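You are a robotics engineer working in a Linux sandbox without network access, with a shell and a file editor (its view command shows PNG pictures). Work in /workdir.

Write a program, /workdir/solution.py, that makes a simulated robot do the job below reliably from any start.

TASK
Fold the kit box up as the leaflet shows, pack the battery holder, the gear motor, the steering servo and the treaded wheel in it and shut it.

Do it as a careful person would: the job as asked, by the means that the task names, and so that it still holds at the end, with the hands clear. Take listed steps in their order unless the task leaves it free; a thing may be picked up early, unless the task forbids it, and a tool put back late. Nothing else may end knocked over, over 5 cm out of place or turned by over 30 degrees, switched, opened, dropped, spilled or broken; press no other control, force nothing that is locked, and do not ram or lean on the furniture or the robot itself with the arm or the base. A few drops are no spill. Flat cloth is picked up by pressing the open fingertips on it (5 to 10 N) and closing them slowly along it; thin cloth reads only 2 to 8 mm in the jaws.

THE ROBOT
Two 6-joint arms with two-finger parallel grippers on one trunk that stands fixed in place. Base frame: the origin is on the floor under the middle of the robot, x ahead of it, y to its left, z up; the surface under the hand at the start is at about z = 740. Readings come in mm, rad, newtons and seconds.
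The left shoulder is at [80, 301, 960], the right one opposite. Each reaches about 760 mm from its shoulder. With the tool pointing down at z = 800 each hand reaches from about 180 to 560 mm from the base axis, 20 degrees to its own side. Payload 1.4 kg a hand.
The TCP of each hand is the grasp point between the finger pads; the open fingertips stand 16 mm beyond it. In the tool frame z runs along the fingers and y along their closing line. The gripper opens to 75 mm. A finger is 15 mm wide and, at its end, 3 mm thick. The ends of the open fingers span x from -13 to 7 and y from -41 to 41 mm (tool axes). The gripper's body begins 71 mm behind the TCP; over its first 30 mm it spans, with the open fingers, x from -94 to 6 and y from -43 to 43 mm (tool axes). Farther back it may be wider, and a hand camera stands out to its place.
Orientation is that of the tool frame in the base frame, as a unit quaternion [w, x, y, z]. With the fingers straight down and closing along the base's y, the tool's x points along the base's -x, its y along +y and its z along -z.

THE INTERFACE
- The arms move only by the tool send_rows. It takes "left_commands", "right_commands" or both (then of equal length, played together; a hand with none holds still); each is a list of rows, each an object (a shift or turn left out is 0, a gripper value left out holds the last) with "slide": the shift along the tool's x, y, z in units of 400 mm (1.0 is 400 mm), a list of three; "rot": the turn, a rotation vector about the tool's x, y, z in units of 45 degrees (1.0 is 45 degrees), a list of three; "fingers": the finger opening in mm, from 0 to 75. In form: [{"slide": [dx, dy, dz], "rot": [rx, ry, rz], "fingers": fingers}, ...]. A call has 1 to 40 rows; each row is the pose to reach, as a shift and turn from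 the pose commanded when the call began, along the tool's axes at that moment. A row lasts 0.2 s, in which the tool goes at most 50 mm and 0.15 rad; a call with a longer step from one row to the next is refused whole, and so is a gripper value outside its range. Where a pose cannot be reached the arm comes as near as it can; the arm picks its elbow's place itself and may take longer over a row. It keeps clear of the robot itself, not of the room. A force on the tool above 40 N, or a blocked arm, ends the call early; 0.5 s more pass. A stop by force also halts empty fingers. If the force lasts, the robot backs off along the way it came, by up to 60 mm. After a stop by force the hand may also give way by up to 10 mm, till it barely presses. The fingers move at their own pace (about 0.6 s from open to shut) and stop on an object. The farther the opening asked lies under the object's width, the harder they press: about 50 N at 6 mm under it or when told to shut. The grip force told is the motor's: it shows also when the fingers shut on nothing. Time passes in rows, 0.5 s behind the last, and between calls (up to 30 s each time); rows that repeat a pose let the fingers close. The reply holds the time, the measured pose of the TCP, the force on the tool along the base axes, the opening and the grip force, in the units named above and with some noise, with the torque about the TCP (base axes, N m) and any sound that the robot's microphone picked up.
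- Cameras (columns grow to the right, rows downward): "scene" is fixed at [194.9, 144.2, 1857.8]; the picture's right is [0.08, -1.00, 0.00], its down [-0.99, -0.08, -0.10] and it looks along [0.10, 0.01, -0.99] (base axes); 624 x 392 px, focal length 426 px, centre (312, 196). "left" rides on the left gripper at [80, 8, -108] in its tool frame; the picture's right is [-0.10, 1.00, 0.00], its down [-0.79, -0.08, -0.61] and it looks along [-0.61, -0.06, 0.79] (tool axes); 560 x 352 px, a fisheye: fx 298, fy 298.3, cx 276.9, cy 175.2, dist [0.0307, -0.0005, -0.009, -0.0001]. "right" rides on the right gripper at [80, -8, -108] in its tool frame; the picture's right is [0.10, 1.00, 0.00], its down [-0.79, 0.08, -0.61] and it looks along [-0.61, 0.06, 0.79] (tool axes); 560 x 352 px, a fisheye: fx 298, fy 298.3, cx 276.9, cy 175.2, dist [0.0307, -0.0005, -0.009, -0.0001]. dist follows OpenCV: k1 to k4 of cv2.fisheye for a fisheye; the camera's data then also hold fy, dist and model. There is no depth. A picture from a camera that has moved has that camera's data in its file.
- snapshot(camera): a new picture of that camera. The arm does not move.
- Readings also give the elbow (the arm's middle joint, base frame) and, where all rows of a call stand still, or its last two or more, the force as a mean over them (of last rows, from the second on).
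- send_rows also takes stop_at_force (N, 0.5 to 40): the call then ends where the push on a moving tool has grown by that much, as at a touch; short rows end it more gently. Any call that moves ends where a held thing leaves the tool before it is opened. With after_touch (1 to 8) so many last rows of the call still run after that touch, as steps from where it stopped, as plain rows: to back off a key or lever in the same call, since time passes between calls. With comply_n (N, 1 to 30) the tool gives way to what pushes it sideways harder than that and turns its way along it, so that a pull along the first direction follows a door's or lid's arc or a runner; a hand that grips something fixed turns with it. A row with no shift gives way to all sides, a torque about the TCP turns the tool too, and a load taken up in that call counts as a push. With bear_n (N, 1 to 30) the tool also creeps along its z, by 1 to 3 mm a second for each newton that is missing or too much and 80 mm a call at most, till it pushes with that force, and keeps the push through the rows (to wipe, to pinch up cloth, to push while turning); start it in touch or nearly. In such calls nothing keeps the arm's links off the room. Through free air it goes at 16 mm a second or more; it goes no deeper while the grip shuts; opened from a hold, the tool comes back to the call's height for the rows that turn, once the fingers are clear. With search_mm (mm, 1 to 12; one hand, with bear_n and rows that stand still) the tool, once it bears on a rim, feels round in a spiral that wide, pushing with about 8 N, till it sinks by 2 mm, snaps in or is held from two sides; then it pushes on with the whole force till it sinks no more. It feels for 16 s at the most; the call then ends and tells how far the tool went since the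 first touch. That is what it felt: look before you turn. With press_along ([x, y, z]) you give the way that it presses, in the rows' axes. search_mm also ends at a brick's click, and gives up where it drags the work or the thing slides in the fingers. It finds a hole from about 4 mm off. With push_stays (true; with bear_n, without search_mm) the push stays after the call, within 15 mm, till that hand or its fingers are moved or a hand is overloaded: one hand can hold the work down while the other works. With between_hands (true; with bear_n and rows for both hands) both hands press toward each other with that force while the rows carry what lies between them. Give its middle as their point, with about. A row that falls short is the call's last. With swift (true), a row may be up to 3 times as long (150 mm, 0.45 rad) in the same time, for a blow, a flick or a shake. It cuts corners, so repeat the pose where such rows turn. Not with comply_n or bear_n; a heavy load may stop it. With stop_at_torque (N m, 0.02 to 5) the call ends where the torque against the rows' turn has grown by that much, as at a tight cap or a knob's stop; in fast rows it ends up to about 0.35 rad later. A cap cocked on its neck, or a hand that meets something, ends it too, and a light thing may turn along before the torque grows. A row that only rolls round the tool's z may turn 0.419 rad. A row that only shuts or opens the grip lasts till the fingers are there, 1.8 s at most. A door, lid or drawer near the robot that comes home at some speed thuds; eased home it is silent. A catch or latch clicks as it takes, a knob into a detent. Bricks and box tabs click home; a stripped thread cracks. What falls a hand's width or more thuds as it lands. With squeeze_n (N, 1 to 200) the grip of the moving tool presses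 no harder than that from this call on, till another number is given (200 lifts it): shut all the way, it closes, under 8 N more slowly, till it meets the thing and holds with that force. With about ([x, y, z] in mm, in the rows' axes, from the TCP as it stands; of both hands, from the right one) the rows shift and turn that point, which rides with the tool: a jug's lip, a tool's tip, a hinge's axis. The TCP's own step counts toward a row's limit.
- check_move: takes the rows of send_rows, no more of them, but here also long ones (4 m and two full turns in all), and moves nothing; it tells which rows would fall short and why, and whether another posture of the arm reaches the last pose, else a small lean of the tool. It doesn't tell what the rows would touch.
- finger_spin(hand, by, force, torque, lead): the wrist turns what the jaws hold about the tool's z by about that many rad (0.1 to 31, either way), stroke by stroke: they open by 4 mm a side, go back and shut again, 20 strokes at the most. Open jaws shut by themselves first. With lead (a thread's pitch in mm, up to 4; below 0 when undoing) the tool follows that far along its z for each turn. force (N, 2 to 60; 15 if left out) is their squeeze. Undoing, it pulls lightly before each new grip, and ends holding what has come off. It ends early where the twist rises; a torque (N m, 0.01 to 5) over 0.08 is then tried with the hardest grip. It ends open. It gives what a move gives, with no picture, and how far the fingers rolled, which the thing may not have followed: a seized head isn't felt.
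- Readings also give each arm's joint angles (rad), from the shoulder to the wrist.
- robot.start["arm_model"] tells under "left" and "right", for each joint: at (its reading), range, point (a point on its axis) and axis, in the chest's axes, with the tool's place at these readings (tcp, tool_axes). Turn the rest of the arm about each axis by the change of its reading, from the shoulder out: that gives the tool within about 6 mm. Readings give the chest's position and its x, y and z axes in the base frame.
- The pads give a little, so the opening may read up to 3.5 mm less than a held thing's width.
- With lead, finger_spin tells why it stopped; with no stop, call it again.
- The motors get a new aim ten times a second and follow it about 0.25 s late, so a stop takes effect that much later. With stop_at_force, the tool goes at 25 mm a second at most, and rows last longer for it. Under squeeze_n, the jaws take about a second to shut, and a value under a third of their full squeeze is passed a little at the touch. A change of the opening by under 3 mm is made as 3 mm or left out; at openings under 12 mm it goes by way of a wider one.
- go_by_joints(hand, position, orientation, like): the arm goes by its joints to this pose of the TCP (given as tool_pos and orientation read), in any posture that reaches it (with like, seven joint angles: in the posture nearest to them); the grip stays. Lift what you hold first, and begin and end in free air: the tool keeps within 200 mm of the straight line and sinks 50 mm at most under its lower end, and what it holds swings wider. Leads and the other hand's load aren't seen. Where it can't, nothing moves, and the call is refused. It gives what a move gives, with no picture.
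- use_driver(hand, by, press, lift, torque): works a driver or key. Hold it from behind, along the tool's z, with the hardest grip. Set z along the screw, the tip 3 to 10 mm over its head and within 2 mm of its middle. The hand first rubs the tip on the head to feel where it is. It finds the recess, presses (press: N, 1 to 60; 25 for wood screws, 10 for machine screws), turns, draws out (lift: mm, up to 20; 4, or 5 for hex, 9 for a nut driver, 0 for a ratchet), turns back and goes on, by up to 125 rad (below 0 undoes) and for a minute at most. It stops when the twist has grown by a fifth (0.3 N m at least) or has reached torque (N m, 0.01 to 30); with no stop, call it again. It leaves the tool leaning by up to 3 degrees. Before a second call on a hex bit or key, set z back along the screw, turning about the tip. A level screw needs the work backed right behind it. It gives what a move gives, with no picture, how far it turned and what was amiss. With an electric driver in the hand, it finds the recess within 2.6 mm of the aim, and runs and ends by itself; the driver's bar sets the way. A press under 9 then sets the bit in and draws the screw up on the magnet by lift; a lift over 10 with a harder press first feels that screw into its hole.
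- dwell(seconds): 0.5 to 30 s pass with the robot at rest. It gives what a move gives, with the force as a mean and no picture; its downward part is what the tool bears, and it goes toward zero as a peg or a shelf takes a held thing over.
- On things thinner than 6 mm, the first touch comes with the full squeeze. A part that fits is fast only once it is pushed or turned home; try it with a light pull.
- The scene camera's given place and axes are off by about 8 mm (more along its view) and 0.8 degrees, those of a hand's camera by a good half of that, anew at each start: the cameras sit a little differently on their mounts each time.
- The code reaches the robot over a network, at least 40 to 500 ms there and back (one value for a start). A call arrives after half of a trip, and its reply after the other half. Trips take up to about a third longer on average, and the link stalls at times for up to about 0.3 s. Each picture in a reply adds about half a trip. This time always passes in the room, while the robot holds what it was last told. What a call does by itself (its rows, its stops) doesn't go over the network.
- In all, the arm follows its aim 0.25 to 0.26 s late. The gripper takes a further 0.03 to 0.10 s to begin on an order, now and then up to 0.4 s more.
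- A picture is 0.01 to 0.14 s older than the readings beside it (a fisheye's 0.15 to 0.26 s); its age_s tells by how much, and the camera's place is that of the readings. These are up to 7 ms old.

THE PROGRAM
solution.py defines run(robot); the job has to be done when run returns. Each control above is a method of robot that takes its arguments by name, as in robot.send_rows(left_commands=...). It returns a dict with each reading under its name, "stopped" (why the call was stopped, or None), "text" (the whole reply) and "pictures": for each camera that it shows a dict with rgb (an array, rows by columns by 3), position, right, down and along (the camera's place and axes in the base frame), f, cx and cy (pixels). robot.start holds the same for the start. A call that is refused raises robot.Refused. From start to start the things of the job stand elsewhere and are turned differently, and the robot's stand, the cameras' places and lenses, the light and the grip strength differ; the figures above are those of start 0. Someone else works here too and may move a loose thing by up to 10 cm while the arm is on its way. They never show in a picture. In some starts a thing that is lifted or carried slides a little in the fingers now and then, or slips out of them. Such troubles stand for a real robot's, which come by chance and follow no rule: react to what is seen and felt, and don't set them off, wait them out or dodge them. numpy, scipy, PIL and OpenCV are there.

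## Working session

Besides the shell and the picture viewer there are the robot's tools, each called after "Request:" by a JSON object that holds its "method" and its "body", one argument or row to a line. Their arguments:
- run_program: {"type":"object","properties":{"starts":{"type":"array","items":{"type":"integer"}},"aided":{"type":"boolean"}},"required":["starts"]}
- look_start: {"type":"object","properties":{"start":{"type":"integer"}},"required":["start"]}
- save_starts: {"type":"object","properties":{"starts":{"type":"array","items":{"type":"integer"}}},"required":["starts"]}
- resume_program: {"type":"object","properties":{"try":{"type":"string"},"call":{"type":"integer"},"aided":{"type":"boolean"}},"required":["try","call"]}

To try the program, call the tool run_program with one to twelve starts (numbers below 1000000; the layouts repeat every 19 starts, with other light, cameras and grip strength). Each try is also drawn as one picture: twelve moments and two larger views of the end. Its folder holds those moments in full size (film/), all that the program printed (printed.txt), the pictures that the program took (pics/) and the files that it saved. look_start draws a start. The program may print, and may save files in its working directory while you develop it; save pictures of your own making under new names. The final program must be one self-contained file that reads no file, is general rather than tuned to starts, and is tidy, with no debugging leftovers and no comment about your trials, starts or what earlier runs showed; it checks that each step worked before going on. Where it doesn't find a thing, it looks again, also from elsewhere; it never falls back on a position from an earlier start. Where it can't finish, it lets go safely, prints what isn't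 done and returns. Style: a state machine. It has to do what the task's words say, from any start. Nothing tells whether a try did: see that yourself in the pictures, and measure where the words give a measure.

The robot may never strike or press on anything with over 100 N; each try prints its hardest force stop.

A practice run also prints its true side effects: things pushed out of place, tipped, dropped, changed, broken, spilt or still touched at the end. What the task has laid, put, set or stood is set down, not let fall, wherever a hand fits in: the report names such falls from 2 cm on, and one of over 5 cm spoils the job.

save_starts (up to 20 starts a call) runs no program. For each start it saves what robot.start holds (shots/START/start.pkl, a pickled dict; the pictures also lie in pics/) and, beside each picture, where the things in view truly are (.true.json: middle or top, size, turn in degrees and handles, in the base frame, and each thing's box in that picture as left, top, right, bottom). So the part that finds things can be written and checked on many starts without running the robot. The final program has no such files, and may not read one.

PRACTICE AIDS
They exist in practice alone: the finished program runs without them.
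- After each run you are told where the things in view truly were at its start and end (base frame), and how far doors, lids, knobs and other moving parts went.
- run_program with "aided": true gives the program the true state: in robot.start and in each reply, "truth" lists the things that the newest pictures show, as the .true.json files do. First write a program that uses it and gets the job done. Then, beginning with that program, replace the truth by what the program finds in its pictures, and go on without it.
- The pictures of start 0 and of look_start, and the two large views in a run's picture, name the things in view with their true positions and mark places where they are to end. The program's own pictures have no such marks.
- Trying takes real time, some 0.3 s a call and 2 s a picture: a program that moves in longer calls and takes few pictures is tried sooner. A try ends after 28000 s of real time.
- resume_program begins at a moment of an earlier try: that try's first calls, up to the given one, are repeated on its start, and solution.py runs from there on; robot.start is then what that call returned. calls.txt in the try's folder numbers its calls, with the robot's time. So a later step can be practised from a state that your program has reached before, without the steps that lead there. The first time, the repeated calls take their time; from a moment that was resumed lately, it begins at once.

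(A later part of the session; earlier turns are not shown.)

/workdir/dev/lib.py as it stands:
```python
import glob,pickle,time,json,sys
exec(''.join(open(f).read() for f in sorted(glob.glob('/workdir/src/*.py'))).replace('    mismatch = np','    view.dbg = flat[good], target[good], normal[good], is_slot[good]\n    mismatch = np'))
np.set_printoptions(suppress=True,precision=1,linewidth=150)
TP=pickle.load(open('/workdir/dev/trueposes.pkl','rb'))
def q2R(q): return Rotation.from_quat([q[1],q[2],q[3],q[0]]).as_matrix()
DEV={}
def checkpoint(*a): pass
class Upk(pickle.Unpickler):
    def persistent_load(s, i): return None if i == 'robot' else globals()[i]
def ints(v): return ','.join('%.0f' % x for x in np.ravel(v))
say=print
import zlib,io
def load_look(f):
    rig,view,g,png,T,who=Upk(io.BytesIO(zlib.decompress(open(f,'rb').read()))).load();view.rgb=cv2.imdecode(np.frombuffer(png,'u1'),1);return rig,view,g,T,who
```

Request:
{"method": "run_program", "body": {
  "starts": [100,101,103,106,109,111,114,115,116,117]
}}

```text
start 100: the program ran to its end; ended at 1114 s after 449 calls; force stops 0; side effects: none; picture: runs/111_start100/film.png
truly, at the start (base frame, mm): kit box middle [409.0, -2.0, 742.0], turned -179.0 degrees; battery holder middle [398.0, -366.0, 749.0], turned 170.0 degrees; kit box inside top [409.0, -4.0, 743.0], turned -179.0 degrees; gear motor middle [461.0, 406.0, 749.0], turned -178.0 degrees; steering servo middle [490.0, 295.0, 749.0], turned -8.0 degrees; treaded wheel middle [624.0, -321.0, 749.0], turned 85.0 degrees; kit box right front ear middle [297.0, 104.0, 742.0], turned to 0.0 degrees (shut 90.0, open 0.0); kit box front wall middle [407.0, 104.0, 742.0], turned to 0.0 degrees (shut 90.0, open 0.0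); kit box wall top middle [407.0, 131.0, 742.0], turned to 0.0 degrees (shut 90.0, open 0.0); kit box inner wall middle [407.0, 158.0, 742.0], turned to 0.0 degrees (shut 90.0, open 0.0); kit box right side middle [298.0, -3.0, 742.0], turned to -0.0 degrees (shut 90.0, open 0.0); kit box right back ear middle [299.0, -109.0, 742.0], turned to -0.0 degrees (shut 90.0, open 0.0); kit box right lid wing middle [311.0, -213.0, 741.0], turned to 0.0 degrees (shut 90.0, open 0.0); kit box left front ear middle [518.0, 107.0, 742.0], turned to 0.0 degrees (shut 90.0, open 0.0); kit box back wall middle [410.0, -108.0, 742.0], turned to -0.1 degrees (shut 90.0, open 0.0); kit box lid middle [411.0, -208.0, 741.0], turned to 0.1 degrees (shut 90.0, open 0.0)
truly, at the end (base frame, mm): kit box middle [385.0, 108.0, 741.0], turned 174.0 degrees; kit box inside top [385.0, 107.0, 743.0], turned 174.0 degrees; kit box wall top middle [393.0, 187.0, 790.0], turned to 80.2 degrees (shut 90.0, open 0.0); kit box front wall middle [394.0, 190.0, 766.0], turned to 89.5 degrees (shut 90.0, open 0.0); kit box inner wall middle [393.0, 183.0, 767.0], turned to 98.9 degrees (shut 90.0, open 0.0); kit box lid flap middle [393.0, 178.0, 763.0], turned to 84.8 degrees (shut 90.0, open 0.0); kit box right side middle [299.0, 117.0, 766.0], turned to 89.7 degrees (shut 90.0, open 0.0); kit box right lid wing middle [307.0, 112.0, 768.0], turned to 101.8 degrees (shut 90.0, open 0.0); kit box lid middle [385.0, 101.0, 786.0], turned to 94.9 degrees (shut 90.0, open 0.0); kit box right back ear middle [318.0, 37.0, 766.0], turned to 89.8 degrees (shut 90.0, open 0.0); kit box left side middle [471.0, 99.0, 766.0], turned to 89.7 degrees (shut 90.0, open 0.0); kit box back wall middle [377.0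, 26.0, 766.0], turned to 87.6 degrees (shut 90.0, open 0.0)
truly, parts that move: kit box right front ear turns from 90 (shut) to 0 (open) degrees: 0 at the start, -41.2 to 166.4 on the way, 89.6 at the end; kit box front wall turns from 90 (shut) to 0 (open) degrees: 0 at the start, -0.1 to 90.8 on the way, 89.5 at the end; kit box wall top turns from 90 (shut) to 0 (open) degrees: 0 at the start, 0 to 98.4 on the way, 80.2 at the end; kit box inner wall turns from 90 (shut) to 0 (open) degrees: 0 at the start, -0.1 to 111.4 on the way, 98.9 at the end; kit box right side turns from 90 (shut) to 0 (open) degrees: -0 at the start, -0 to 152.2 on the way, 89.7 at the end; kit box right back ear turns from 90 (shut) to 0 (open) degrees: -0 at the start, -41.7 to 164.9 on the way, 89.8 at the end; kit box right lid wing turns from 90 (shut) to 0 (open) degrees: 0 at the start, 0 to 172 on the way, 101.8 at the end; kit box left front ear turns from 90 (shut) to 0 (open) degrees: 0 at the start, -54.7 to 161.5 on the way, 89.6 at the end
The box is folded, packed and shut.

start 101: the program ran to its end; ended at 1262 s after 456 calls; force stops 0; side effects: none; picture: runs/111_start101/film.png
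truly, at the start (base frame, mm): kit box middle [349.0, -22.0, 741.0], turned 22.0 degrees; battery holder middle [587.0, -40.0, 749.0], turned -9.0 degrees; kit box inside top [349.0, -20.0, 743.0], turned 22.0 degrees; gear motor middle [445.0, 316.0, 749.0], turned 58.0 degrees; steering servo middle [370.0, 442.0, 749.0], turned -134.0 degrees; treaded wheel middle [561.0, -131.0, 749.0], turned 112.0 degrees; kit box right lid wing middle [362.0, 210.0, 741.0], turned to 0.0 degrees (shut 90.0, open 0.0); kit box lid middle [271.0, 169.0, 741.0], turned to -0.0 degrees (shut 90.0, open 0.0); kit box lid flap middle [234.0, 257.0, 741.0], turned to 0.0 degrees (shut 90.0, open 0.0); kit box right back ear middle [411.0, 117.0, 741.0], turned to 0.0 degrees (shut 90.0, open 0.0); kit box back wall middle [309.0, 76.0, 741.0], turned to -0.0 degrees (shut 90.0, open 0.0); kit box left lid wing middle [177.0, 133.0, 741.0], turned to 0.0 degrees (shut 90.0, open 0.0); kit box left back ear middle [207.0, 33.0, 741.0], turned to 0.0 degrees (shut 90.0, open 0.0); kit box left front ear middle [288.0, -163.0, 741.0], turned to -0.0 degrees (shut 90.0, open 0.0); kit box right side middle [452.0, 20.0, 741.0], turned to 0.0 degrees (shut 90.0, open 0.0); kit box inner wall middle [410.0, -170.0, 741.0], turned to 0.0 degrees (shut 90.0, open 0.0)
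truly, at the end (base frame, mm): kit box inside top [394.0, -102.0, 743.0], turned 5.0 degrees; steering servo middle [352.0, -71.0, 752.0], turned -175.0 degrees; kit box wall top middle [402.0, -182.0, 790.0], turned to 79.6 degrees (shut 90.0, open 0.0); kit box front wall middle [402.0, -185.0, 766.0], turned to 89.5 degrees (shut 90.0, open 0.0); kit box inner wall middle [401.0, -178.0, 767.0], turned to 99.4 degrees (shut 90.0, open 0.0); kit box lid flap middle [401.0, -173.0, 763.0], turned to 84.8 degrees (shut 90.0, open 0.0); kit box left side middle [308.0, -112.0, 766.0], turned to 89.7 degrees (shut 90.0, open 0.0); kit box left lid wing middle [316.0, -106.0, 768.0], turned to 101.7 degrees (shut 90.0, open 0.0); kit box lid middle [394.0, -96.0, 786.0], turned to 94.9 degrees (shut 90.0, open 0.0); kit box right side middle [481.0, -95.0, 766.0], turned to 89.7 degrees (shut 90.0, open 0.0); kit box back wall middle [386.0, -21.0, 766.0], turned to 87.6 degrees (shut 90.0, open 0.0)
truly, parts that move: kit box right lid wing turns from 90 (shut) to 0 (open) degrees: 0 at the start, 0 to 172 on the way, 101.8 at the end; kit box lid turns from 90 (shut) to 0 (open) degrees: -0 at the start, -0.8 to 94.9 on the way, 94.9 at the end; kit box lid flap turns from 90 (shut) to 0 (open) degrees: 0 at the start, 0 to 120.7 on the way, 84.8 at the end; kit box right back ear turns from 90 (shut) to 0 (open) degrees: 0 at the start, -22.1 to 154.4 on the way, 89.6 at the end; kit box back wall turns from 90 (shut) to 0 (open) degrees: -0 at the start, -5.4 to 90.6 on the way, 87.6 at the end; kit box left lid wing turns from 90 (shut) to 0 (open) degrees: 0 at the start, 0 to 172 on the way, 101.7 at the end; kit box left back ear turns from 90 (shut) to 0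 (open) degrees: 0 at the start, -64.6 to 164.5 on the way, 89.8 at the end; kit box left front ear turns from 90 (shut) to 0 (open) degrees: -0 at the start, -64.6 to 166.5 on the way, 89.6 at the end
The box is folded, packed and shut.

start 103: the program ran to its end; ended at 1086 s after 408 calls; force stops 0; side effects: none; picture: runs/111_start103/film.png
truly, at the start (base frame, mm): kit box middle [416.0, -180.0, 741.0], turned -10.0 degrees; battery holder middle [605.0, -352.0, 749.0], turned -123.0 degrees; kit box inside top [416.0, -178.0, 743.0], turned -10.0 degrees; gear motor middle [567.0, 303.0, 749.0], turned 147.0 degrees; steering servo middle [572.0, 213.0, 749.0], turned 2.0 degrees; treaded wheel middle [482.0, -431.0, 749.0], turned 70.0 degrees; kit box left front ear middle [289.0, -268.0, 741.0], turned to -0.0 degrees (shut 90.0, open 0.0); kit box left side middle [307.0, -162.0, 741.0], turned to 0.0 degrees (shut 90.0, open 0.0); kit box front wall middle [398.0, -284.0, 741.0], turned to -0.0 degrees (shut 90.0, open 0.0); kit box wall top middle [394.0, -311.0, 741.0], turned to -0.0 degrees (shut 90.0, open 0.0); kit box inner wall middle [389.0, -338.0, 741.0], turned to 0.0 degrees (shut 90.0, open 0.0); kit box left back ear middle [324.0, -58.0, 741.0], turned to 0.0 degrees (shut 90.0, open 0.0); kit box right front ear middle [507.0, -304.0, 741.0], turned to -0.0 degrees (shut 90.0, open 0.0); kit box back wall middle [433.0, -76.0, 741.0], turned to -0.0 degrees (shut 90.0, open 0.0); kit box right side middle [525.0, -198.0, 741.0], turned to 0.0 degrees (shut 90.0, open 0.0); kit box right back ear middle [542.0, -95.0, 741.0], turned to 0.0 degrees (shut 90.0, open 0.0)
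truly, at the end (base frame, mm): kit box inside top [387.0, -104.0, 743.0], turned 5.0 degrees; steering servo middle [350.0, -70.0, 752.0], turned 4.0 degrees; kit box wall top middle [394.0, -184.0, 790.0], turned to 80.1 degrees (shut 90.0, open 0.0); kit box front wall middle [395.0, -187.0, 766.0], turned to 89.5 degrees (shut 90.0, open 0.0); kit box inner wall middle [394.0, -180.0, 767.0], turned to 99.0 degrees (shut 90.0, open 0.0); kit box lid flap middle [394.0, -176.0, 763.0], turned to 84.8 degrees (shut 90.0, open 0.0); kit box left side middle [301.0, -113.0, 766.0], turned to 89.7 degrees (shut 90.0, open 0.0); kit box left lid wing middle [309.0, -108.0, 768.0], turned to 102.0 degrees (shut 90.0, open 0.0); kit box lid middle [387.0, -99.0, 786.0], turned to 94.9 degrees (shut 90.0, open 0.0); kit box right side middle [474.0, -99.0, 766.0], turned to 89.7 degrees (shut 90.0, open 0.0); kit box back wall middle [380.0, -24.0, 766.0], turned to 87.6 degrees (shut 90.0, open 0.0)
truly, parts that move: kit box left front ear turns from 90 (shut) to 0 (open) degrees: -0 at the start, -51.4 to 165.3 on the way, 89.6 at the end; kit box left side turns from 90 (shut) to 0 (open) degrees: 0 at the start, 0 to 155.3 on the way, 89.7 at the end; kit box front wall turns from 90 (shut) to 0 (open) degrees: -0 at the start, -0.1 to 90.8 on the way, 89.5 at the end; kit box wall top turns from 90 (shut) to 0 (open) degrees: -0 at the start, -0 to 96.8 on the way, 80.1 at the end; kit box inner wall turns from 90 (shut) to 0 (open) degrees: 0 at the start, -0.1 to 116.3 on the way, 99 at the end; kit box left back ear turns from 90 (shut) to 0 (open) degrees: 0 at the start, -51.8 to 165 on the way, 89.8 at the end; kit box right front ear turns from 90 (shut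) to 0 (open) degrees: -0 at the start, -62 to 161.2 on the way, 89.6 at the end; kit box back wall turns from 90 (shut) to 0 (open) degrees: -0 at the start, -4.1 to 90.6 on the way, 87.6 at the end
The box is folded, packed and shut.

start 106: the program ran to its end; ended at 1124 s after 459 calls; force stops 0; side effects: none; picture: runs/111_start106/film.png
truly, at the start (base frame, mm): kit box middle [316.0, -47.0, 741.0], turned -5.0 degrees; battery holder middle [518.0, -151.0, 749.0], turned 113.0 degrees; kit box inside top [316.0, -45.0, 743.0], turned -5.0 degrees; gear motor middle [518.0, 145.0, 749.0], turned 96.0 degrees; steering servo middle [361.0, 411.0, 749.0], turned -29.0 degrees; treaded wheel middle [278.0, -344.0, 749.0], turned -60.0 degrees; kit box wall top middle [305.0, -179.0, 741.0], turned to -0.0 degrees (shut 90.0, open 0.0); kit box inner wall middle [303.0, -206.0, 741.0], turned to 0.0 degrees (shut 90.0, open 0.0); kit box front wall middle [308.0, -152.0, 741.0], turned to -0.0 degrees (shut 90.0, open 0.0); kit box right front ear middle [418.0, -163.0, 741.0], turned to -0.0 degrees (shut 90.0, open 0.0); kit box lid middle [332.0, 159.0, 741.0], turned to 0.0 degrees (shut 90.0, open 0.0); kit box back wall middle [324.0, 59.0, 741.0], turned to -0.0 degrees (shut 90.0, open 0.0); kit box left lid wing middle [232.0, 170.0, 741.0], turned to 0.0 degrees (shut 90.0, open 0.0); kit box left back ear middle [214.0, 67.0, 741.0], turned to 0.0 degrees (shut 90.0, open 0.0); kit box right side middle [426.0, -55.0, 741.0], turned to 0.0 degrees (shut 90.0, open 0.0); kit box left front ear middle [197.0, -145.0, 741.0], turned to -0.0 degrees (shut 90.0, open 0.0)
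truly, at the end (base frame, mm): kit box inside top [388.0, -110.0, 743.0], turned 5.0 degrees; steering servo middle [350.0, -75.0, 752.0], turned 7.0 degrees; treaded wheel middle [355.0, -144.0, 752.0], turned -9.0 degrees; kit box wall top middle [396.0, -190.0, 790.0], turned to 80.2 degrees (shut 90.0, open 0.0); kit box front wall middle [396.0, -193.0, 766.0], turned to 89.5 degrees (shut 90.0, open 0.0); kit box lid flap middle [395.0, -182.0, 763.0], turned to 84.8 degrees (shut 90.0, open 0.0); kit box left side middle [302.0, -120.0, 766.0], turned to 89.7 degrees (shut 90.0, open 0.0); kit box left lid wing middle [310.0, -114.0, 768.0], turned to 101.7 degrees (shut 90.0, open 0.0); kit box lid middle [388.0, -105.0, 786.0], turned to 94.9 degrees (shut 90.0, open 0.0); kit box right side middle [475.0, -104.0, 766.0], turned to 89.7 degrees (shut 90.0, open 0.0); kit box back wall middle [381.0, -30.0, 766.0], turned to 87.6 degrees (shut 90.0, open 0.0)
truly, parts that move: kit box wall top turns from 90 (shut) to 0 (open) degrees: -0 at the start, -0 to 98.4 on the way, 80.2 at the end; kit box inner wall turns from 90 (shut) to 0 (open) degrees: 0 at the start, -0.1 to 111.9 on the way, 98.9 at the end; kit box front wall turns from 90 (shut) to 0 (open) degrees: -0 at the start, -0.1 to 90.9 on the way, 89.5 at the end; kit box right front ear turns from 90 (shut) to 0 (open) degrees: -0 at the start, -42.2 to 162.7 on the way, 89.6 at the end; kit box lid turns from 90 (shut) to 0 (open) degrees: 0 at the start, -0.6 to 94.9 on the way, 94.9 at the end; kit box back wall turns from 90 (shut) to 0 (open) degrees: -0 at the start, -4.9 to 90.6 on the way, 87.6 at the end; kit box left lid wing turns from 90 (shut) to 0 (open) degrees: 0 at the start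, 0 to 172 on the way, 101.7 at the end; kit box left back ear turns from 90 (shut) to 0 (open) degrees: 0 at the start, -43.8 to 163.3 on the way, 89.7 at the end
The box is folded, packed and shut.

start 109: the program ran to its end; ended at 1170 s after 451 calls; force stops 0; side effects: none; picture: runs/111_start109/film.png
truly, at the start (base frame, mm): kit box middle [403.0, -221.0, 741.0], turned -10.0 degrees; battery holder middle [546.0, -496.0, 749.0], turned -58.0 degrees; kit box inside top [403.0, -219.0, 743.0], turned -10.0 degrees; gear motor middle [461.0, 276.0, 749.0], turned 38.0 degrees; steering servo middle [556.0, 225.0, 749.0], turned -118.0 degrees; treaded wheel middle [383.0, -488.0, 749.0], turned 47.0 degrees; kit box left lid wing middle [340.0, 2.0, 741.0], turned to 0.0 degrees (shut 90.0, open 0.0); kit box left front ear middle [276.0, -308.0, 741.0], turned to -0.0 degrees (shut 90.0, open 0.0); kit box left back ear middle [312.0, -99.0, 741.0], turned to 0.0 degrees (shut 90.0, open 0.0); kit box lid middle [438.0, -18.0, 741.0], turned to 0.0 degrees (shut 90.0, open 0.0); kit box front wall middle [385.0, -325.0, 741.0], turned to -0.0 degrees (shut 90.0, open 0.0); kit box left side middle [294.0, -202.0, 741.0], turned to 0.0 degrees (shut 90.0, open 0.0); kit box wall top middle [380.0, -352.0, 741.0], turned to -0.0 degrees (shut 90.0, open 0.0); kit box lid flap middle [455.0, 77.0, 741.0], turned to 0.0 degrees (shut 90.0, open 0.0); kit box inner wall middle [376.0, -379.0, 741.0], turned to 0.0 degrees (shut 90.0, open 0.0); kit box back wall middle [421.0, -117.0, 741.0], turned to -0.0 degrees (shut 90.0, open 0.0)
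truly, at the end (base frame, mm): kit box inside top [393.0, -99.0, 743.0], turned 7.0 degrees; steering servo middle [353.0, -69.0, 752.0], turned -173.0 degrees; kit box wall top middle [403.0, -179.0, 790.0], turned to 80.6 degrees (shut 90.0, open 0.0); kit box front wall middle [403.0, -182.0, 766.0], turned to 89.5 degrees (shut 90.0, open 0.0); kit box lid flap middle [402.0, -170.0, 763.0], turned to 84.7 degrees (shut 90.0, open 0.0); kit box left side middle [308.0, -111.0, 766.0], turned to 89.7 degrees (shut 90.0, open 0.0); kit box left lid wing middle [315.0, -105.0, 768.0], turned to 101.8 degrees (shut 90.0, open 0.0); kit box lid middle [393.0, -94.0, 786.0], turned to 94.9 degrees (shut 90.0, open 0.0); kit box right side middle [480.0, -90.0, 766.0], turned to 89.7 degrees (shut 90.0, open 0.0); kit box back wall middle [384.0, -19.0, 766.0], turned to 87.6 degrees (shut 90.0, open 0.0)
truly, parts that move: kit box left lid wing turns from 90 (shut) to 0 (open) degrees: 0 at the start, 0 to 172 on the way, 101.8 at the end; kit box left front ear turns from 90 (shut) to 0 (open) degrees: -0 at the start, -52.6 to 165.5 on the way, 89.6 at the end; kit box left back ear turns from 90 (shut) to 0 (open) degrees: 0 at the start, -53 to 164.2 on the way, 89.7 at the end; kit box lid turns from 90 (shut) to 0 (open) degrees: 0 at the start, -0.5 to 94.9 on the way, 94.9 at the end; kit box front wall turns from 90 (shut) to 0 (open) degrees: -0 at the start, -0.1 to 90.8 on the way, 89.5 at the end; kit box left side turns from 90 (shut) to 0 (open) degrees: 0 at the start, 0 to 155.7 on the way, 89.7 at the end; kit box wall top turns from 90 (shut) to 0 (open) degrees: -0 at the start, -0 to 97.7 on the way, 80.6 at the end; kit box lid flap turns from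 90 (shut) to 0 (open) degrees: 0 at the start, 0 to 112 on the way, 84.7 at the end
The box is folded, packed and shut.

start 111: the program ran to its end; ended at 385 s after 188 calls; force stops 0; side effects: none; picture: runs/111_start111/film.png
truly, at the start (base frame, mm): kit box middle [412.0, -56.0, 741.0], turned -3.0 degrees; battery holder middle [567.0, -41.0, 751.0], turned -25.0 degrees; kit box inside top [412.0, -55.0, 743.0], turned -3.0 degrees; gear motor middle [350.0, 334.0, 749.0], turned -133.0 degrees; steering servo middle [577.0, 83.0, 749.0], turned 57.0 degrees; treaded wheel middle [495.0, -430.0, 749.0], turned 10.0 degrees; kit box left front ear middle [295.0, -157.0, 741.0], turned to -0.0 degrees (shut 90.0, open 0.0); kit box left side middle [301.0, -50.0, 741.0], turned to 0.0 degrees (shut 90.0, open 0.0); kit box front wall middle [405.0, -162.0, 742.0], turned to -0.0 degrees (shut 90.0, open 0.0); kit box wall top middle [404.0, -189.0, 742.0], turned to -0.0 degrees (shut 90.0, open 0.0); kit box inner wall middle [402.0, -216.0, 742.0], turned to -0.0 degrees (shut 90.0, open 0.0); kit box left back ear middle [308.0, 55.0, 741.0], turned to 0.0 degrees (shut 90.0, open 0.0); kit box left lid wing middle [324.0, 159.0, 741.0], turned to 0.0 degrees (shut 90.0, open 0.0); kit box right front ear middle [516.0, -170.0, 742.0], turned to 0.0 degrees (shut 90.0, open 0.0); kit box back wall middle [418.0, 49.0, 741.0], turned to 0.0 degrees (shut 90.0, open 0.0); kit box right side middle [522.0, -63.0, 741.0], turned to -0.0 degrees (shut 90.0, open 0.0)
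truly, at the end (base frame, mm): kit box middle [412.0, -56.0, 741.0], turned -3.0 degrees; battery holder middle [567.0, -41.0, 751.0], turned -25.0 degrees; kit box inside top [412.0, -55.0, 743.0], turned -3.0 degrees; gear motor middle [350.0, 334.0, 749.0], turned -133.0 degrees; steering servo middle [577.0, 83.0, 749.0], turned 57.0 degrees; treaded wheel middle [495.0, -430.0, 749.0], turned 10.0 degrees; kit box left lid wing middle [324.0, 159.0, 741.0], turned to 0.0 degrees (shut 90.0, open 0.0); kit box left front ear middle [295.0, -157.0, 741.0], turned to -0.0 degrees (shut 90.0, open 0.0); kit box inner wall middle [402.0, -216.0, 742.0], turned to -0.0 degrees (shut 90.0, open 0.0); kit box lid flap middle [430.0, 245.0, 741.0], turned to 0.0 degrees (shut 90.0, open 0.0); kit box wall top middle [404.0, -189.0, 742.0], turned to -0.0 degrees (shut 90.0, open 0.0); kit box front wall middle [405.0, -162.0, 742.0], turned to -0.0 degrees (shut 90.0, open 0.0); kit box lid middle [424.0, 150.0, 741.0], turned to -0.0 degrees (shut 90.0, open 0.0); kit box left back ear middle [308.0, 55.0, 741.0], turned to 0.0 degrees (shut 90.0, open 0.0); kit box left side middle [301.0, -50.0, 741.0], turned to 0.0 degrees (shut 90.0, open 0.0); kit box right front ear middle [516.0, -170.0, 742.0], turned to 0.0 degrees (shut 90.0, open 0.0)
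truly, parts that move: kit box left front ear turns from 90 (shut) to 0 (open) degrees: -0 at the start, -0 to -0 on the way, -0 at the end; kit box left side turns from 90 (shut) to 0 (open) degrees: 0 at the start, 0 to 0 on the way, 0 at the end; kit box front wall turns from 90 (shut) to 0 (open) degrees: -0 at the start, -0 to -0 on the way, -0 at the end; kit box wall top turns from 90 (shut) to 0 (open) degrees: -0 at the start, -0 to -0 on the way, -0 at the end; kit box inner wall turns from 90 (shut) to 0 (open) degrees: -0 at the start, -0 to -0 on the way, -0 at the end; kit box left back ear turns from 90 (shut) to 0 (open) degrees: 0 at the start, 0 to 0 on the way, 0 at the end; kit box left lid wing turns from 90 (shut) to 0 (open) degrees: 0 at the start, 0 to 0 on the way, 0 at the end; kit box right front ear turns from 90 (shut) to 0 (open) degrees: 0 at the start, 0 to 0 on the way, 0 at the end
Trouble while folding the sides up: the battery holder is not where it was.
Trouble while folding the sides up: the battery holder is not where it was.
Trouble while folding the sides up: the battery holder is not where it was.
Trouble while folding the sides up: the battery holder is not where it was.
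Trouble while folding the sides up: the battery holder is not where it was.
Trouble while folding the sides up: the battery holder is not where it was.
Trouble while folding the sides up: the battery holder is not where it was.
Not done: folding the sides up, folding the front ears in, rolling the front wall over the ears, folding the back ears in, creasing the wings and the flap, folding the back wall up, packing the parts, shutting the lid. Last trouble: the battery holder is not where it was.

start 114: the program ran to its end; ended at 1157 s after 466 calls; force stops 1, the hardest at 40 N; side effects: none; picture: runs/111_start114/film.png
truly, at the start (base frame, mm): kit box middle [368.0, 117.0, 741.0], turned -30.0 degrees; battery holder middle [573.0, 13.0, 749.0], turned -137.0 degrees; kit box inside top [369.0, 119.0, 743.0], turned -30.0 degrees; gear motor middle [367.0, 531.0, 749.0], turned 68.0 degrees; steering servo middle [587.0, 440.0, 749.0], turned 14.0 degrees; treaded wheel middle [261.0, -211.0, 749.0], turned 151.0 degrees; kit box inner wall middle [287.0, -21.0, 741.0], turned to 0.0 degrees (shut 90.0, open 0.0); kit box wall top middle [301.0, 2.0, 741.0], turned to -0.0 degrees (shut 90.0, open 0.0); kit box front wall middle [315.0, 26.0, 741.0], turned to -0.0 degrees (shut 90.0, open 0.0); kit box left back ear middle [325.0, 264.0, 741.0], turned to 0.0 degrees (shut 90.0, open 0.0); kit box left front ear middle [218.0, 80.0, 741.0], turned to -0.0 degrees (shut 90.0, open 0.0); kit box left side middle [272.0, 173.0, 741.0], turned to 0.0 degrees (shut 90.0, open 0.0); kit box left lid wing middle [386.0, 349.0, 741.0], turned to 0.0 degrees (shut 90.0, open 0.0); kit box right front ear middle [409.0, -31.0, 741.0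], turned to -0.0 degrees (shut 90.0, open 0.0); kit box back wall middle [421.0, 209.0, 741.0], turned to -0.0 degrees (shut 90.0, open 0.0); kit box lid middle [472.0, 296.0, 741.0], turned to 0.0 degrees (shut 90.0, open 0.0)
truly, at the end (base frame, mm): kit box inside top [389.0, -102.0, 743.0], turned 4.0 degrees; steering servo middle [345.0, -68.0, 752.0], turned 2.0 degrees; kit box wall top middle [394.0, -182.0, 790.0], turned to 80.4 degrees (shut 90.0, open 0.0); kit box front wall middle [395.0, -185.0, 766.0], turned to 89.5 degrees (shut 90.0, open 0.0); kit box inner wall middle [394.0, -178.0, 767.0], turned to 98.7 degrees (shut 90.0, open 0.0); kit box lid flap middle [394.0, -173.0, 763.0], turned to 84.7 degrees (shut 90.0, open 0.0); kit box left side middle [303.0, -109.0, 766.0], turned to 89.7 degrees (shut 90.0, open 0.0); kit box left lid wing middle [311.0, -104.0, 768.0], turned to 101.9 degrees (shut 90.0, open 0.0); kit box lid middle [389.0, -96.0, 786.0], turned to 94.9 degrees (shut 90.0, open 0.0); kit box right side middle [475.0, -98.0, 766.0], turned to 89.7 degrees (shut 90.0, open 0.0); kit box back wall middle [383.0, -21.0, 766.0], turned to 87.6 degrees (shut 90.0, open 0.0)
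truly, parts that move: kit box inner wall turns from 90 (shut) to 0 (open) degrees: 0 at the start, -1.8 to 112.1 on the way, 98.7 at the end; kit box wall top turns from 90 (shut) to 0 (open) degrees: -0 at the start, -0 to 107.3 on the way, 80.4 at the end; kit box front wall turns from 90 (shut) to 0 (open) degrees: -0 at the start, -0.1 to 90.8 on the way, 89.5 at the end; kit box left back ear turns from 90 (shut) to 0 (open) degrees: 0 at the start, -48.1 to 163.8 on the way, 89.8 at the end; kit box left front ear turns from 90 (shut) to 0 (open) degrees: -0 at the start, -47.7 to 166.4 on the way, 89.6 at the end; kit box left side turns from 90 (shut) to 0 (open) degrees: 0 at the start, 0 to 154.1 on the way, 89.7 at the end; kit box left lid wing turns from 90 (shut) to 0 (open) degrees: 0 at the start, 0 to 172 on the way, 101.9 at the end; kit box right front ear turns from 90 (shut) to 0 (open) degrees: -0 at the start, -59.6 to 162.1 on the way, 89.9 at the end
Trouble while folding the sides up: a move was cut short.
The box is folded, packed and shut.

start 115: the program ran to its end; ended at 1218 s after 492 calls; force stops 1, the hardest at 40 N; side effects: none; picture: runs/111_start115/film.png
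truly, at the start (base frame, mm): kit box middle [306.0, -58.0, 741.0], turned 33.0 degrees; battery holder middle [518.0, -86.0, 749.0], turned -89.0 degrees; kit box inside top [305.0, -56.0, 743.0], turned 33.0 degrees; gear motor middle [324.0, 287.0, 749.0], turned 41.0 degrees; steering servo middle [413.0, 170.0, 749.0], turned 109.0 degrees; treaded wheel middle [225.0, -349.0, 749.0], turned 178.0 degrees; kit box right back ear middle [340.0, 91.0, 741.0], turned to 0.0 degrees (shut 90.0, open 0.0); kit box front wall middle [364.0, -146.0, 741.0], turned to -0.0 degrees (shut 90.0, open 0.0); kit box wall top middle [379.0, -169.0, 741.0], turned to -0.0 degrees (shut 90.0, open 0.0); kit box back wall middle [248.0, 30.0, 741.0], turned to -0.0 degrees (shut 90.0, open 0.0); kit box left side middle [214.0, -119.0, 741.0], turned to 0.0 degrees (shut 90.0, open 0.0); kit box left front ear middle [273.0, -208.0, 741.0], turned to -0.0 degrees (shut 90.0, open 0.0); kit box right lid wing middle [275.0, 172.0, 741.0], turned to 0.0 degrees (shut 90.0, open 0.0); kit box inner wall middle [394.0, -191.0, 741.0], turned to -0.0 degrees (shut 90.0, open 0.0); kit box right side middle [398.0, 3.0, 741.0], turned to 0.0 degrees (shut 90.0, open 0.0); kit box lid middle [192.0, 114.0, 741.0], turned to -0.0 degrees (shut 90.0, open 0.0)
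truly, at the end (base frame, mm): kit box inside top [391.0, -101.0, 743.0], turned 6.0 degrees; steering servo middle [352.0, -71.0, 752.0], turned -175.0 degrees; kit box wall top middle [400.0, -180.0, 790.0], turned to 80.0 degrees (shut 90.0, open 0.0); kit box front wall middle [400.0, -184.0, 766.0], turned to 89.5 degrees (shut 90.0, open 0.0); kit box inner wall middle [399.0, -177.0, 767.0], turned to 99.1 degrees (shut 90.0, open 0.0); kit box lid flap middle [399.0, -172.0, 763.0], turned to 84.7 degrees (shut 90.0, open 0.0); kit box left side middle [305.0, -111.0, 766.0], turned to 89.7 degrees (shut 90.0, open 0.0); kit box left lid wing middle [313.0, -106.0, 768.0], turned to 101.7 degrees (shut 90.0, open 0.0); kit box lid middle [391.0, -95.0, 786.0], turned to 94.9 degrees (shut 90.0, open 0.0); kit box right side middle [478.0, -93.0, 766.0], turned to 89.7 degrees (shut 90.0, open 0.0); kit box back wall middle [383.0, -20.0, 766.0], turned to 87.6 degrees (shut 90.0, open 0.0)
truly, parts that move: kit box right back ear turns from 90 (shut) to 0 (open) degrees: 0 at the start, -64 to 164.2 on the way, 89.8 at the end; kit box front wall turns from 90 (shut) to 0 (open) degrees: -0 at the start, -0.1 to 90.2 on the way, 89.5 at the end; kit box wall top turns from 90 (shut) to 0 (open) degrees: -0 at the start, -0 to 101.3 on the way, 80 at the end; kit box back wall turns from 90 (shut) to 0 (open) degrees: -0 at the start, -5.8 to 90.6 on the way, 87.6 at the end; kit box left side turns from 90 (shut) to 0 (open) degrees: 0 at the start, 0 to 153.2 on the way, 89.7 at the end; kit box left front ear turns from 90 (shut) to 0 (open) degrees: -0 at the start, -44.5 to 165.8 on the way, 89.6 at the end; kit box right lid wing turns from 90 (shut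) to 0 (open) degrees: 0 at the start, 0 to 172 on the way, 101.6 at the end; kit box inner wall turns from 90 (shut) to 0 (open) degrees: -0 at the start, -0.2 to 114.4 on the way, 99.1 at the end
Trouble while folding the sides up: a move was cut short.
The box is folded, packed and shut.

start 116: the program ran to its end; ended at 1194 s after 472 calls; force stops 0; side effects: none; picture: runs/111_start116/film.png
truly, at the start (base frame, mm): kit box middle [323.0, -131.0, 741.0], turned -7.0 degrees; battery holder middle [563.0, -464.0, 749.0], turned 145.0 degrees; kit box inside top [323.0, -130.0, 743.0], turned -7.0 degrees; gear motor middle [315.0, 368.0, 749.0], turned 47.0 degrees; steering servo middle [460.0, 205.0, 749.0], turned 104.0 degrees; treaded wheel middle [378.0, -428.0, 749.0], turned 46.0 degrees; kit box front wall middle [310.0, -236.0, 741.0], turned to -0.0 degrees (shut 90.0, open 0.0); kit box wall top middle [307.0, -263.0, 741.0], turned to -0.0 degrees (shut 90.0, open 0.0); kit box left side middle [213.0, -118.0, 741.0], turned to 0.0 degrees (shut 90.0, open 0.0); kit box left front ear middle [200.0, -225.0, 741.0], turned to -0.0 degrees (shut 90.0, open 0.0); kit box inner wall middle [303.0, -290.0, 741.0], turned to 0.0 degrees (shut 90.0, open 0.0); kit box right side middle [433.0, -145.0, 741.0], turned to 0.0 degrees (shut 90.0, open 0.0); kit box right front ear middle [420.0, -251.0, 741.0], turned to -0.0 degrees (shut 90.0, open 0.0); kit box back wall middle [335.0, -26.0, 741.0], turned to -0.0 degrees (shut 90.0, open 0.0); kit box left back ear middle [226.0, -13.0, 741.0], turned to 0.0 degrees (shut 90.0, open 0.0); kit box right back ear middle [445.0, -40.0, 741.0], turned to 0.0 degrees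 (shut 90.0, open 0.0)
truly, at the end (base frame, mm): kit box inside top [388.0, -107.0, 743.0], turned 2.0 degrees; steering servo middle [348.0, -71.0, 752.0], turned -178.0 degrees; kit box wall top middle [390.0, -187.0, 790.0], turned to 80.0 degrees (shut 90.0, open 0.0); kit box front wall middle [391.0, -190.0, 766.0], turned to 89.5 degrees (shut 90.0, open 0.0); kit box inner wall middle [390.0, -183.0, 767.0], turned to 99.1 degrees (shut 90.0, open 0.0); kit box lid flap middle [390.0, -178.0, 763.0], turned to 84.8 degrees (shut 90.0, open 0.0); kit box left side middle [301.0, -111.0, 766.0], turned to 89.7 degrees (shut 90.0, open 0.0); kit box left lid wing middle [309.0, -106.0, 768.0], turned to 101.9 degrees (shut 90.0, open 0.0); kit box lid middle [387.0, -101.0, 786.0], turned to 94.9 degrees (shut 90.0, open 0.0); kit box right side middle [474.0, -105.0, 766.0], turned to 89.7 degrees (shut 90.0, open 0.0); kit box back wall middle [385.0, -26.0, 766.0], turned to 87.6 degrees (shut 90.0, open 0.0)
truly, parts that move: kit box front wall turns from 90 (shut) to 0 (open) degrees: -0 at the start, -0.1 to 90.8 on the way, 89.5 at the end; kit box wall top turns from 90 (shut) to 0 (open) degrees: -0 at the start, -0 to 97.9 on the way, 80 at the end; kit box left side turns from 90 (shut) to 0 (open) degrees: 0 at the start, 0 to 150.6 on the way, 89.7 at the end; kit box left front ear turns from 90 (shut) to 0 (open) degrees: -0 at the start, -40.6 to 166.3 on the way, 89.6 at the end; kit box inner wall turns from 90 (shut) to 0 (open) degrees: 0 at the start, -0.2 to 113.5 on the way, 99.1 at the end; kit box right side turns from 90 (shut) to 0 (open) degrees: 0 at the start, 0 to 151.6 on the way, 89.7 at the end; kit box right front ear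 turns from 90 (shut) to 0 (open) degrees: -0 at the start, -44.1 to 162.6 on the way, 89.6 at the end; kit box back wall turns from 90 (shut) to 0 (open) degrees: -0 at the start, -4.8 to 90.6 on the way, 87.6 at the end
Trouble while packing the parts: the battery holder is not where it was.
The box is folded, packed and shut.

start 117: the program ran to its end; ended at 1166 s after 426 calls; force stops 0; side effects: none; picture: runs/111_start117/film.png
truly, at the start (base frame, mm): kit box middle [357.0, -132.0, 741.0], turned -9.0 degrees; battery holder middle [438.0, -417.0, 749.0], turned 53.0 degrees; kit box inside top [357.0, -130.0, 743.0], turned -9.0 degrees; gear motor middle [441.0, 262.0, 749.0], turned -70.0 degrees; steering servo middle [284.0, 199.0, 749.0], turned -140.0 degrees; treaded wheel middle [612.0, -343.0, 749.0], turned 178.0 degrees; kit box left lid wing middle [291.0, 91.0, 741.0], turned to 0.0 degrees (shut 90.0, open 0.0); kit box left back ear middle [265.0, -11.0, 741.0], turned to 0.0 degrees (shut 90.0, open 0.0); kit box lid middle [390.0, 72.0, 741.0], turned to 0.0 degrees (shut 90.0, open 0.0); kit box back wall middle [374.0, -27.0, 741.0], turned to -0.0 degrees (shut 90.0, open 0.0); kit box wall top middle [336.0, -263.0, 741.0], turned to -0.0 degrees (shut 90.0, open 0.0); kit box inner wall middle [332.0, -290.0, 741.0], turned to 0.0 degrees (shut 90.0, open 0.0); kit box front wall middle [340.0, -236.0, 741.0], turned to -0.0 degrees (shut 90.0, open 0.0); kit box right front ear middle [449.0, -255.0, 741.0], turned to -0.0 degrees (shut 90.0, open 0.0); kit box left side middle [248.0, -114.0, 741.0], turned to 0.0 degrees (shut 90.0, open 0.0); kit box lid flap middle [405.0, 167.0, 741.0],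 turned to 0.0 degrees (shut 90.0, open 0.0)
truly, at the end (base frame, mm): kit box inside top [382.0, -90.0, 743.0], turned 4.0 degrees; steering servo middle [339.0, -54.0, 752.0], turned -174.0 degrees; kit box wall top middle [388.0, -170.0, 790.0], turned to 80.6 degrees (shut 90.0, open 0.0); kit box front wall middle [388.0, -173.0, 766.0], turned to 89.5 degrees (shut 90.0, open 0.0); kit box inner wall middle [387.0, -166.0, 767.0], turned to 98.5 degrees (shut 90.0, open 0.0); kit box lid flap middle [387.0, -161.0, 763.0], turned to 84.8 degrees (shut 90.0, open 0.0); kit box left side middle [295.0, -98.0, 766.0], turned to 89.7 degrees (shut 90.0, open 0.0); kit box left lid wing middle [303.0, -93.0, 768.0], turned to 102.0 degrees (shut 90.0, open 0.0); kit box lid middle [381.0, -84.0, 786.0], turned to 94.9 degrees (shut 90.0, open 0.0); kit box right lid wing middle [459.0, -81.0, 768.0], turned to 102.0 degrees (shut 90.0, open 0.0); kit box right side middle [468.0, -85.0, 766.0], turned to 89.7 degrees (shut 90.0, open 0.0); kit box back wall middle [375.0, -9.0, 766.0], turned to 87.6 degrees (shut 90.0, open 0.0)
truly, parts that move: kit box left lid wing turns from 90 (shut) to 0 (open) degrees: 0 at the start, 0 to 172 on the way, 102 at the end; kit box left back ear turns from 90 (shut) to 0 (open) degrees: 0 at the start, -37.6 to 163.4 on the way, 89.6 at the end; kit box lid turns from 90 (shut) to 0 (open) degrees: 0 at the start, -0.5 to 94.9 on the way, 94.9 at the end; kit box back wall turns from 90 (shut) to 0 (open) degrees: -0 at the start, -5.9 to 90.6 on the way, 87.6 at the end; kit box wall top turns from 90 (shut) to 0 (open) degrees: -0 at the start, -0 to 97.5 on the way, 80.6 at the end; kit box inner wall turns from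 90 (shut) to 0 (open) degrees: 0 at the start, -0.2 to 117.8 on the way, 98.5 at the end; kit box front wall turns from 90 (shut) to 0 (open) degrees: -0 at the start, -0.1 to 90.8 on the way, 89.5 at the end; kit box right front ear turns from 90 (shut) to 0 (open) degrees: -0 at the start, -52.1 to 161.9 on the way, 89.6 at the end
The box is folded, packed and shut.
```

```bash
cd /workdir && export OMP_NUM_THREADS=1 OPENBLAS_NUM_THREADS=1 && ls runs | tail -12 && cat runs/111_start111/printed.txt | head -20 && ls runs/111_start111/pics | head -80 && cat dev/t38.py && cat dev/mo.py
```

```text
110_start85
110_start93
111_start100
111_start101
111_start103
111_start106
111_start109
111_start111
111_start114
111_start115
111_start116
111_start117
Trouble while folding the sides up: the battery holder is not where it was.
Trouble while folding the sides up: the battery holder is not where it was.
Trouble while folding the sides up: the battery holder is not where it was.
Trouble while folding the sides up: the battery holder is not where it was.
Trouble while folding the sides up: the battery holder is not where it was.
Trouble while folding the sides up: the battery holder is not where it was.
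Trouble while folding the sides up: the battery holder is not where it was.
Not done: folding the sides up, folding the front ears in, rolling the front wall over the ears, folding the back ears in, creasing the wings and the flap, folding the back wall up, packing the parts, shutting the lid. Last trouble: the battery holder is not where it was.
000_left.json
000_left.png
000_right.json
000_right.png
000_scene.json
000_scene.png
005_left.json
005_left.png
007_left.json
007_left.png
010_left.json
010_left.png
012_left.json
012_left.png
014_right.json
014_right.png
017_right.json
017_right.png
019_right.json
019_right.png
021_right.json
021_right.png
026_right.json
026_right.png
036_left.json
036_left.png
038_left.json
038_left.png
041_left.json
041_left.png
043_left.json
043_left.png
045_right.json
045_right.png
048_right.json
048_right.png
050_right.json
050_right.png
052_right.json
052_right.png
057_left.json
057_left.png
069_left.json
069_left.png
071_left.json
071_left.png
074_left.json
074_left.png
076_left.json
076_left.png
078_right.json
078_right.png
081_right.json
081_right.png
083_right.json
083_right.png
085_right.json
085_right.png
090_left.json
090_left.png
099_left.json
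099_left.png
101_left.json
101_left.png
103_left.json
103_left.png
106_left.json
106_left.png
108_right.json
108_right.png
110_right.json
110_right.png
112_right.json
112_right.png
115_right.json
115_right.png
118_left.json
118_left.png
127_left.json
127_left.png
# t38.py kind jsons: sightings and mark contrasts
exec(open('/workdir/dev/lib.py').read())
K=KINDS[int(sys.argv[1])]
for f in sys.argv[2:]:
    j=json.load(open(f));j['rgb']=cv2.imread(f[:-4]+'png')[...,::-1];c=Colours(View(j));p=find_part(c,K)
    if p: print(f.split('/')[-1][:5],ints(p.at[:2]),ints(contrasts(c,K,vec(*p.at[:2],p.yaw),740)*100),end=' | ')
#!/usr/bin/env python3
# montage: mo.py out cols scale rot files...
import sys,cv2,numpy as np,os
out,cols,sc,rot=sys.argv[1],int(sys.argv[2]),float(sys.argv[3]),int(sys.argv[4])
ims=[]
for f in sys.argv[5:]:
    im=cv2.imread(f)
    if rot and 'scene' not in f and 'film' not in f: im=np.ascontiguousarray(im[::-1,::-1])
    im=cv2.resize(im,(int(560*sc),int(352*sc)),interpolation=cv2.INTER_CUBIC if sc>1 else cv2.INTER_AREA)
    cv2.putText(im,os.path.basename(f)[:-4],(3,14),0,0.45,(0,255,255),1);ims.append(im)
while len(ims)%cols: ims.append(ims[0]*0)
cv2.imwrite('view/'+out+'.png',np.vstack([np.hstack(ims[i:i+cols]) for i in range(0,len(ims),cols)]))
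```

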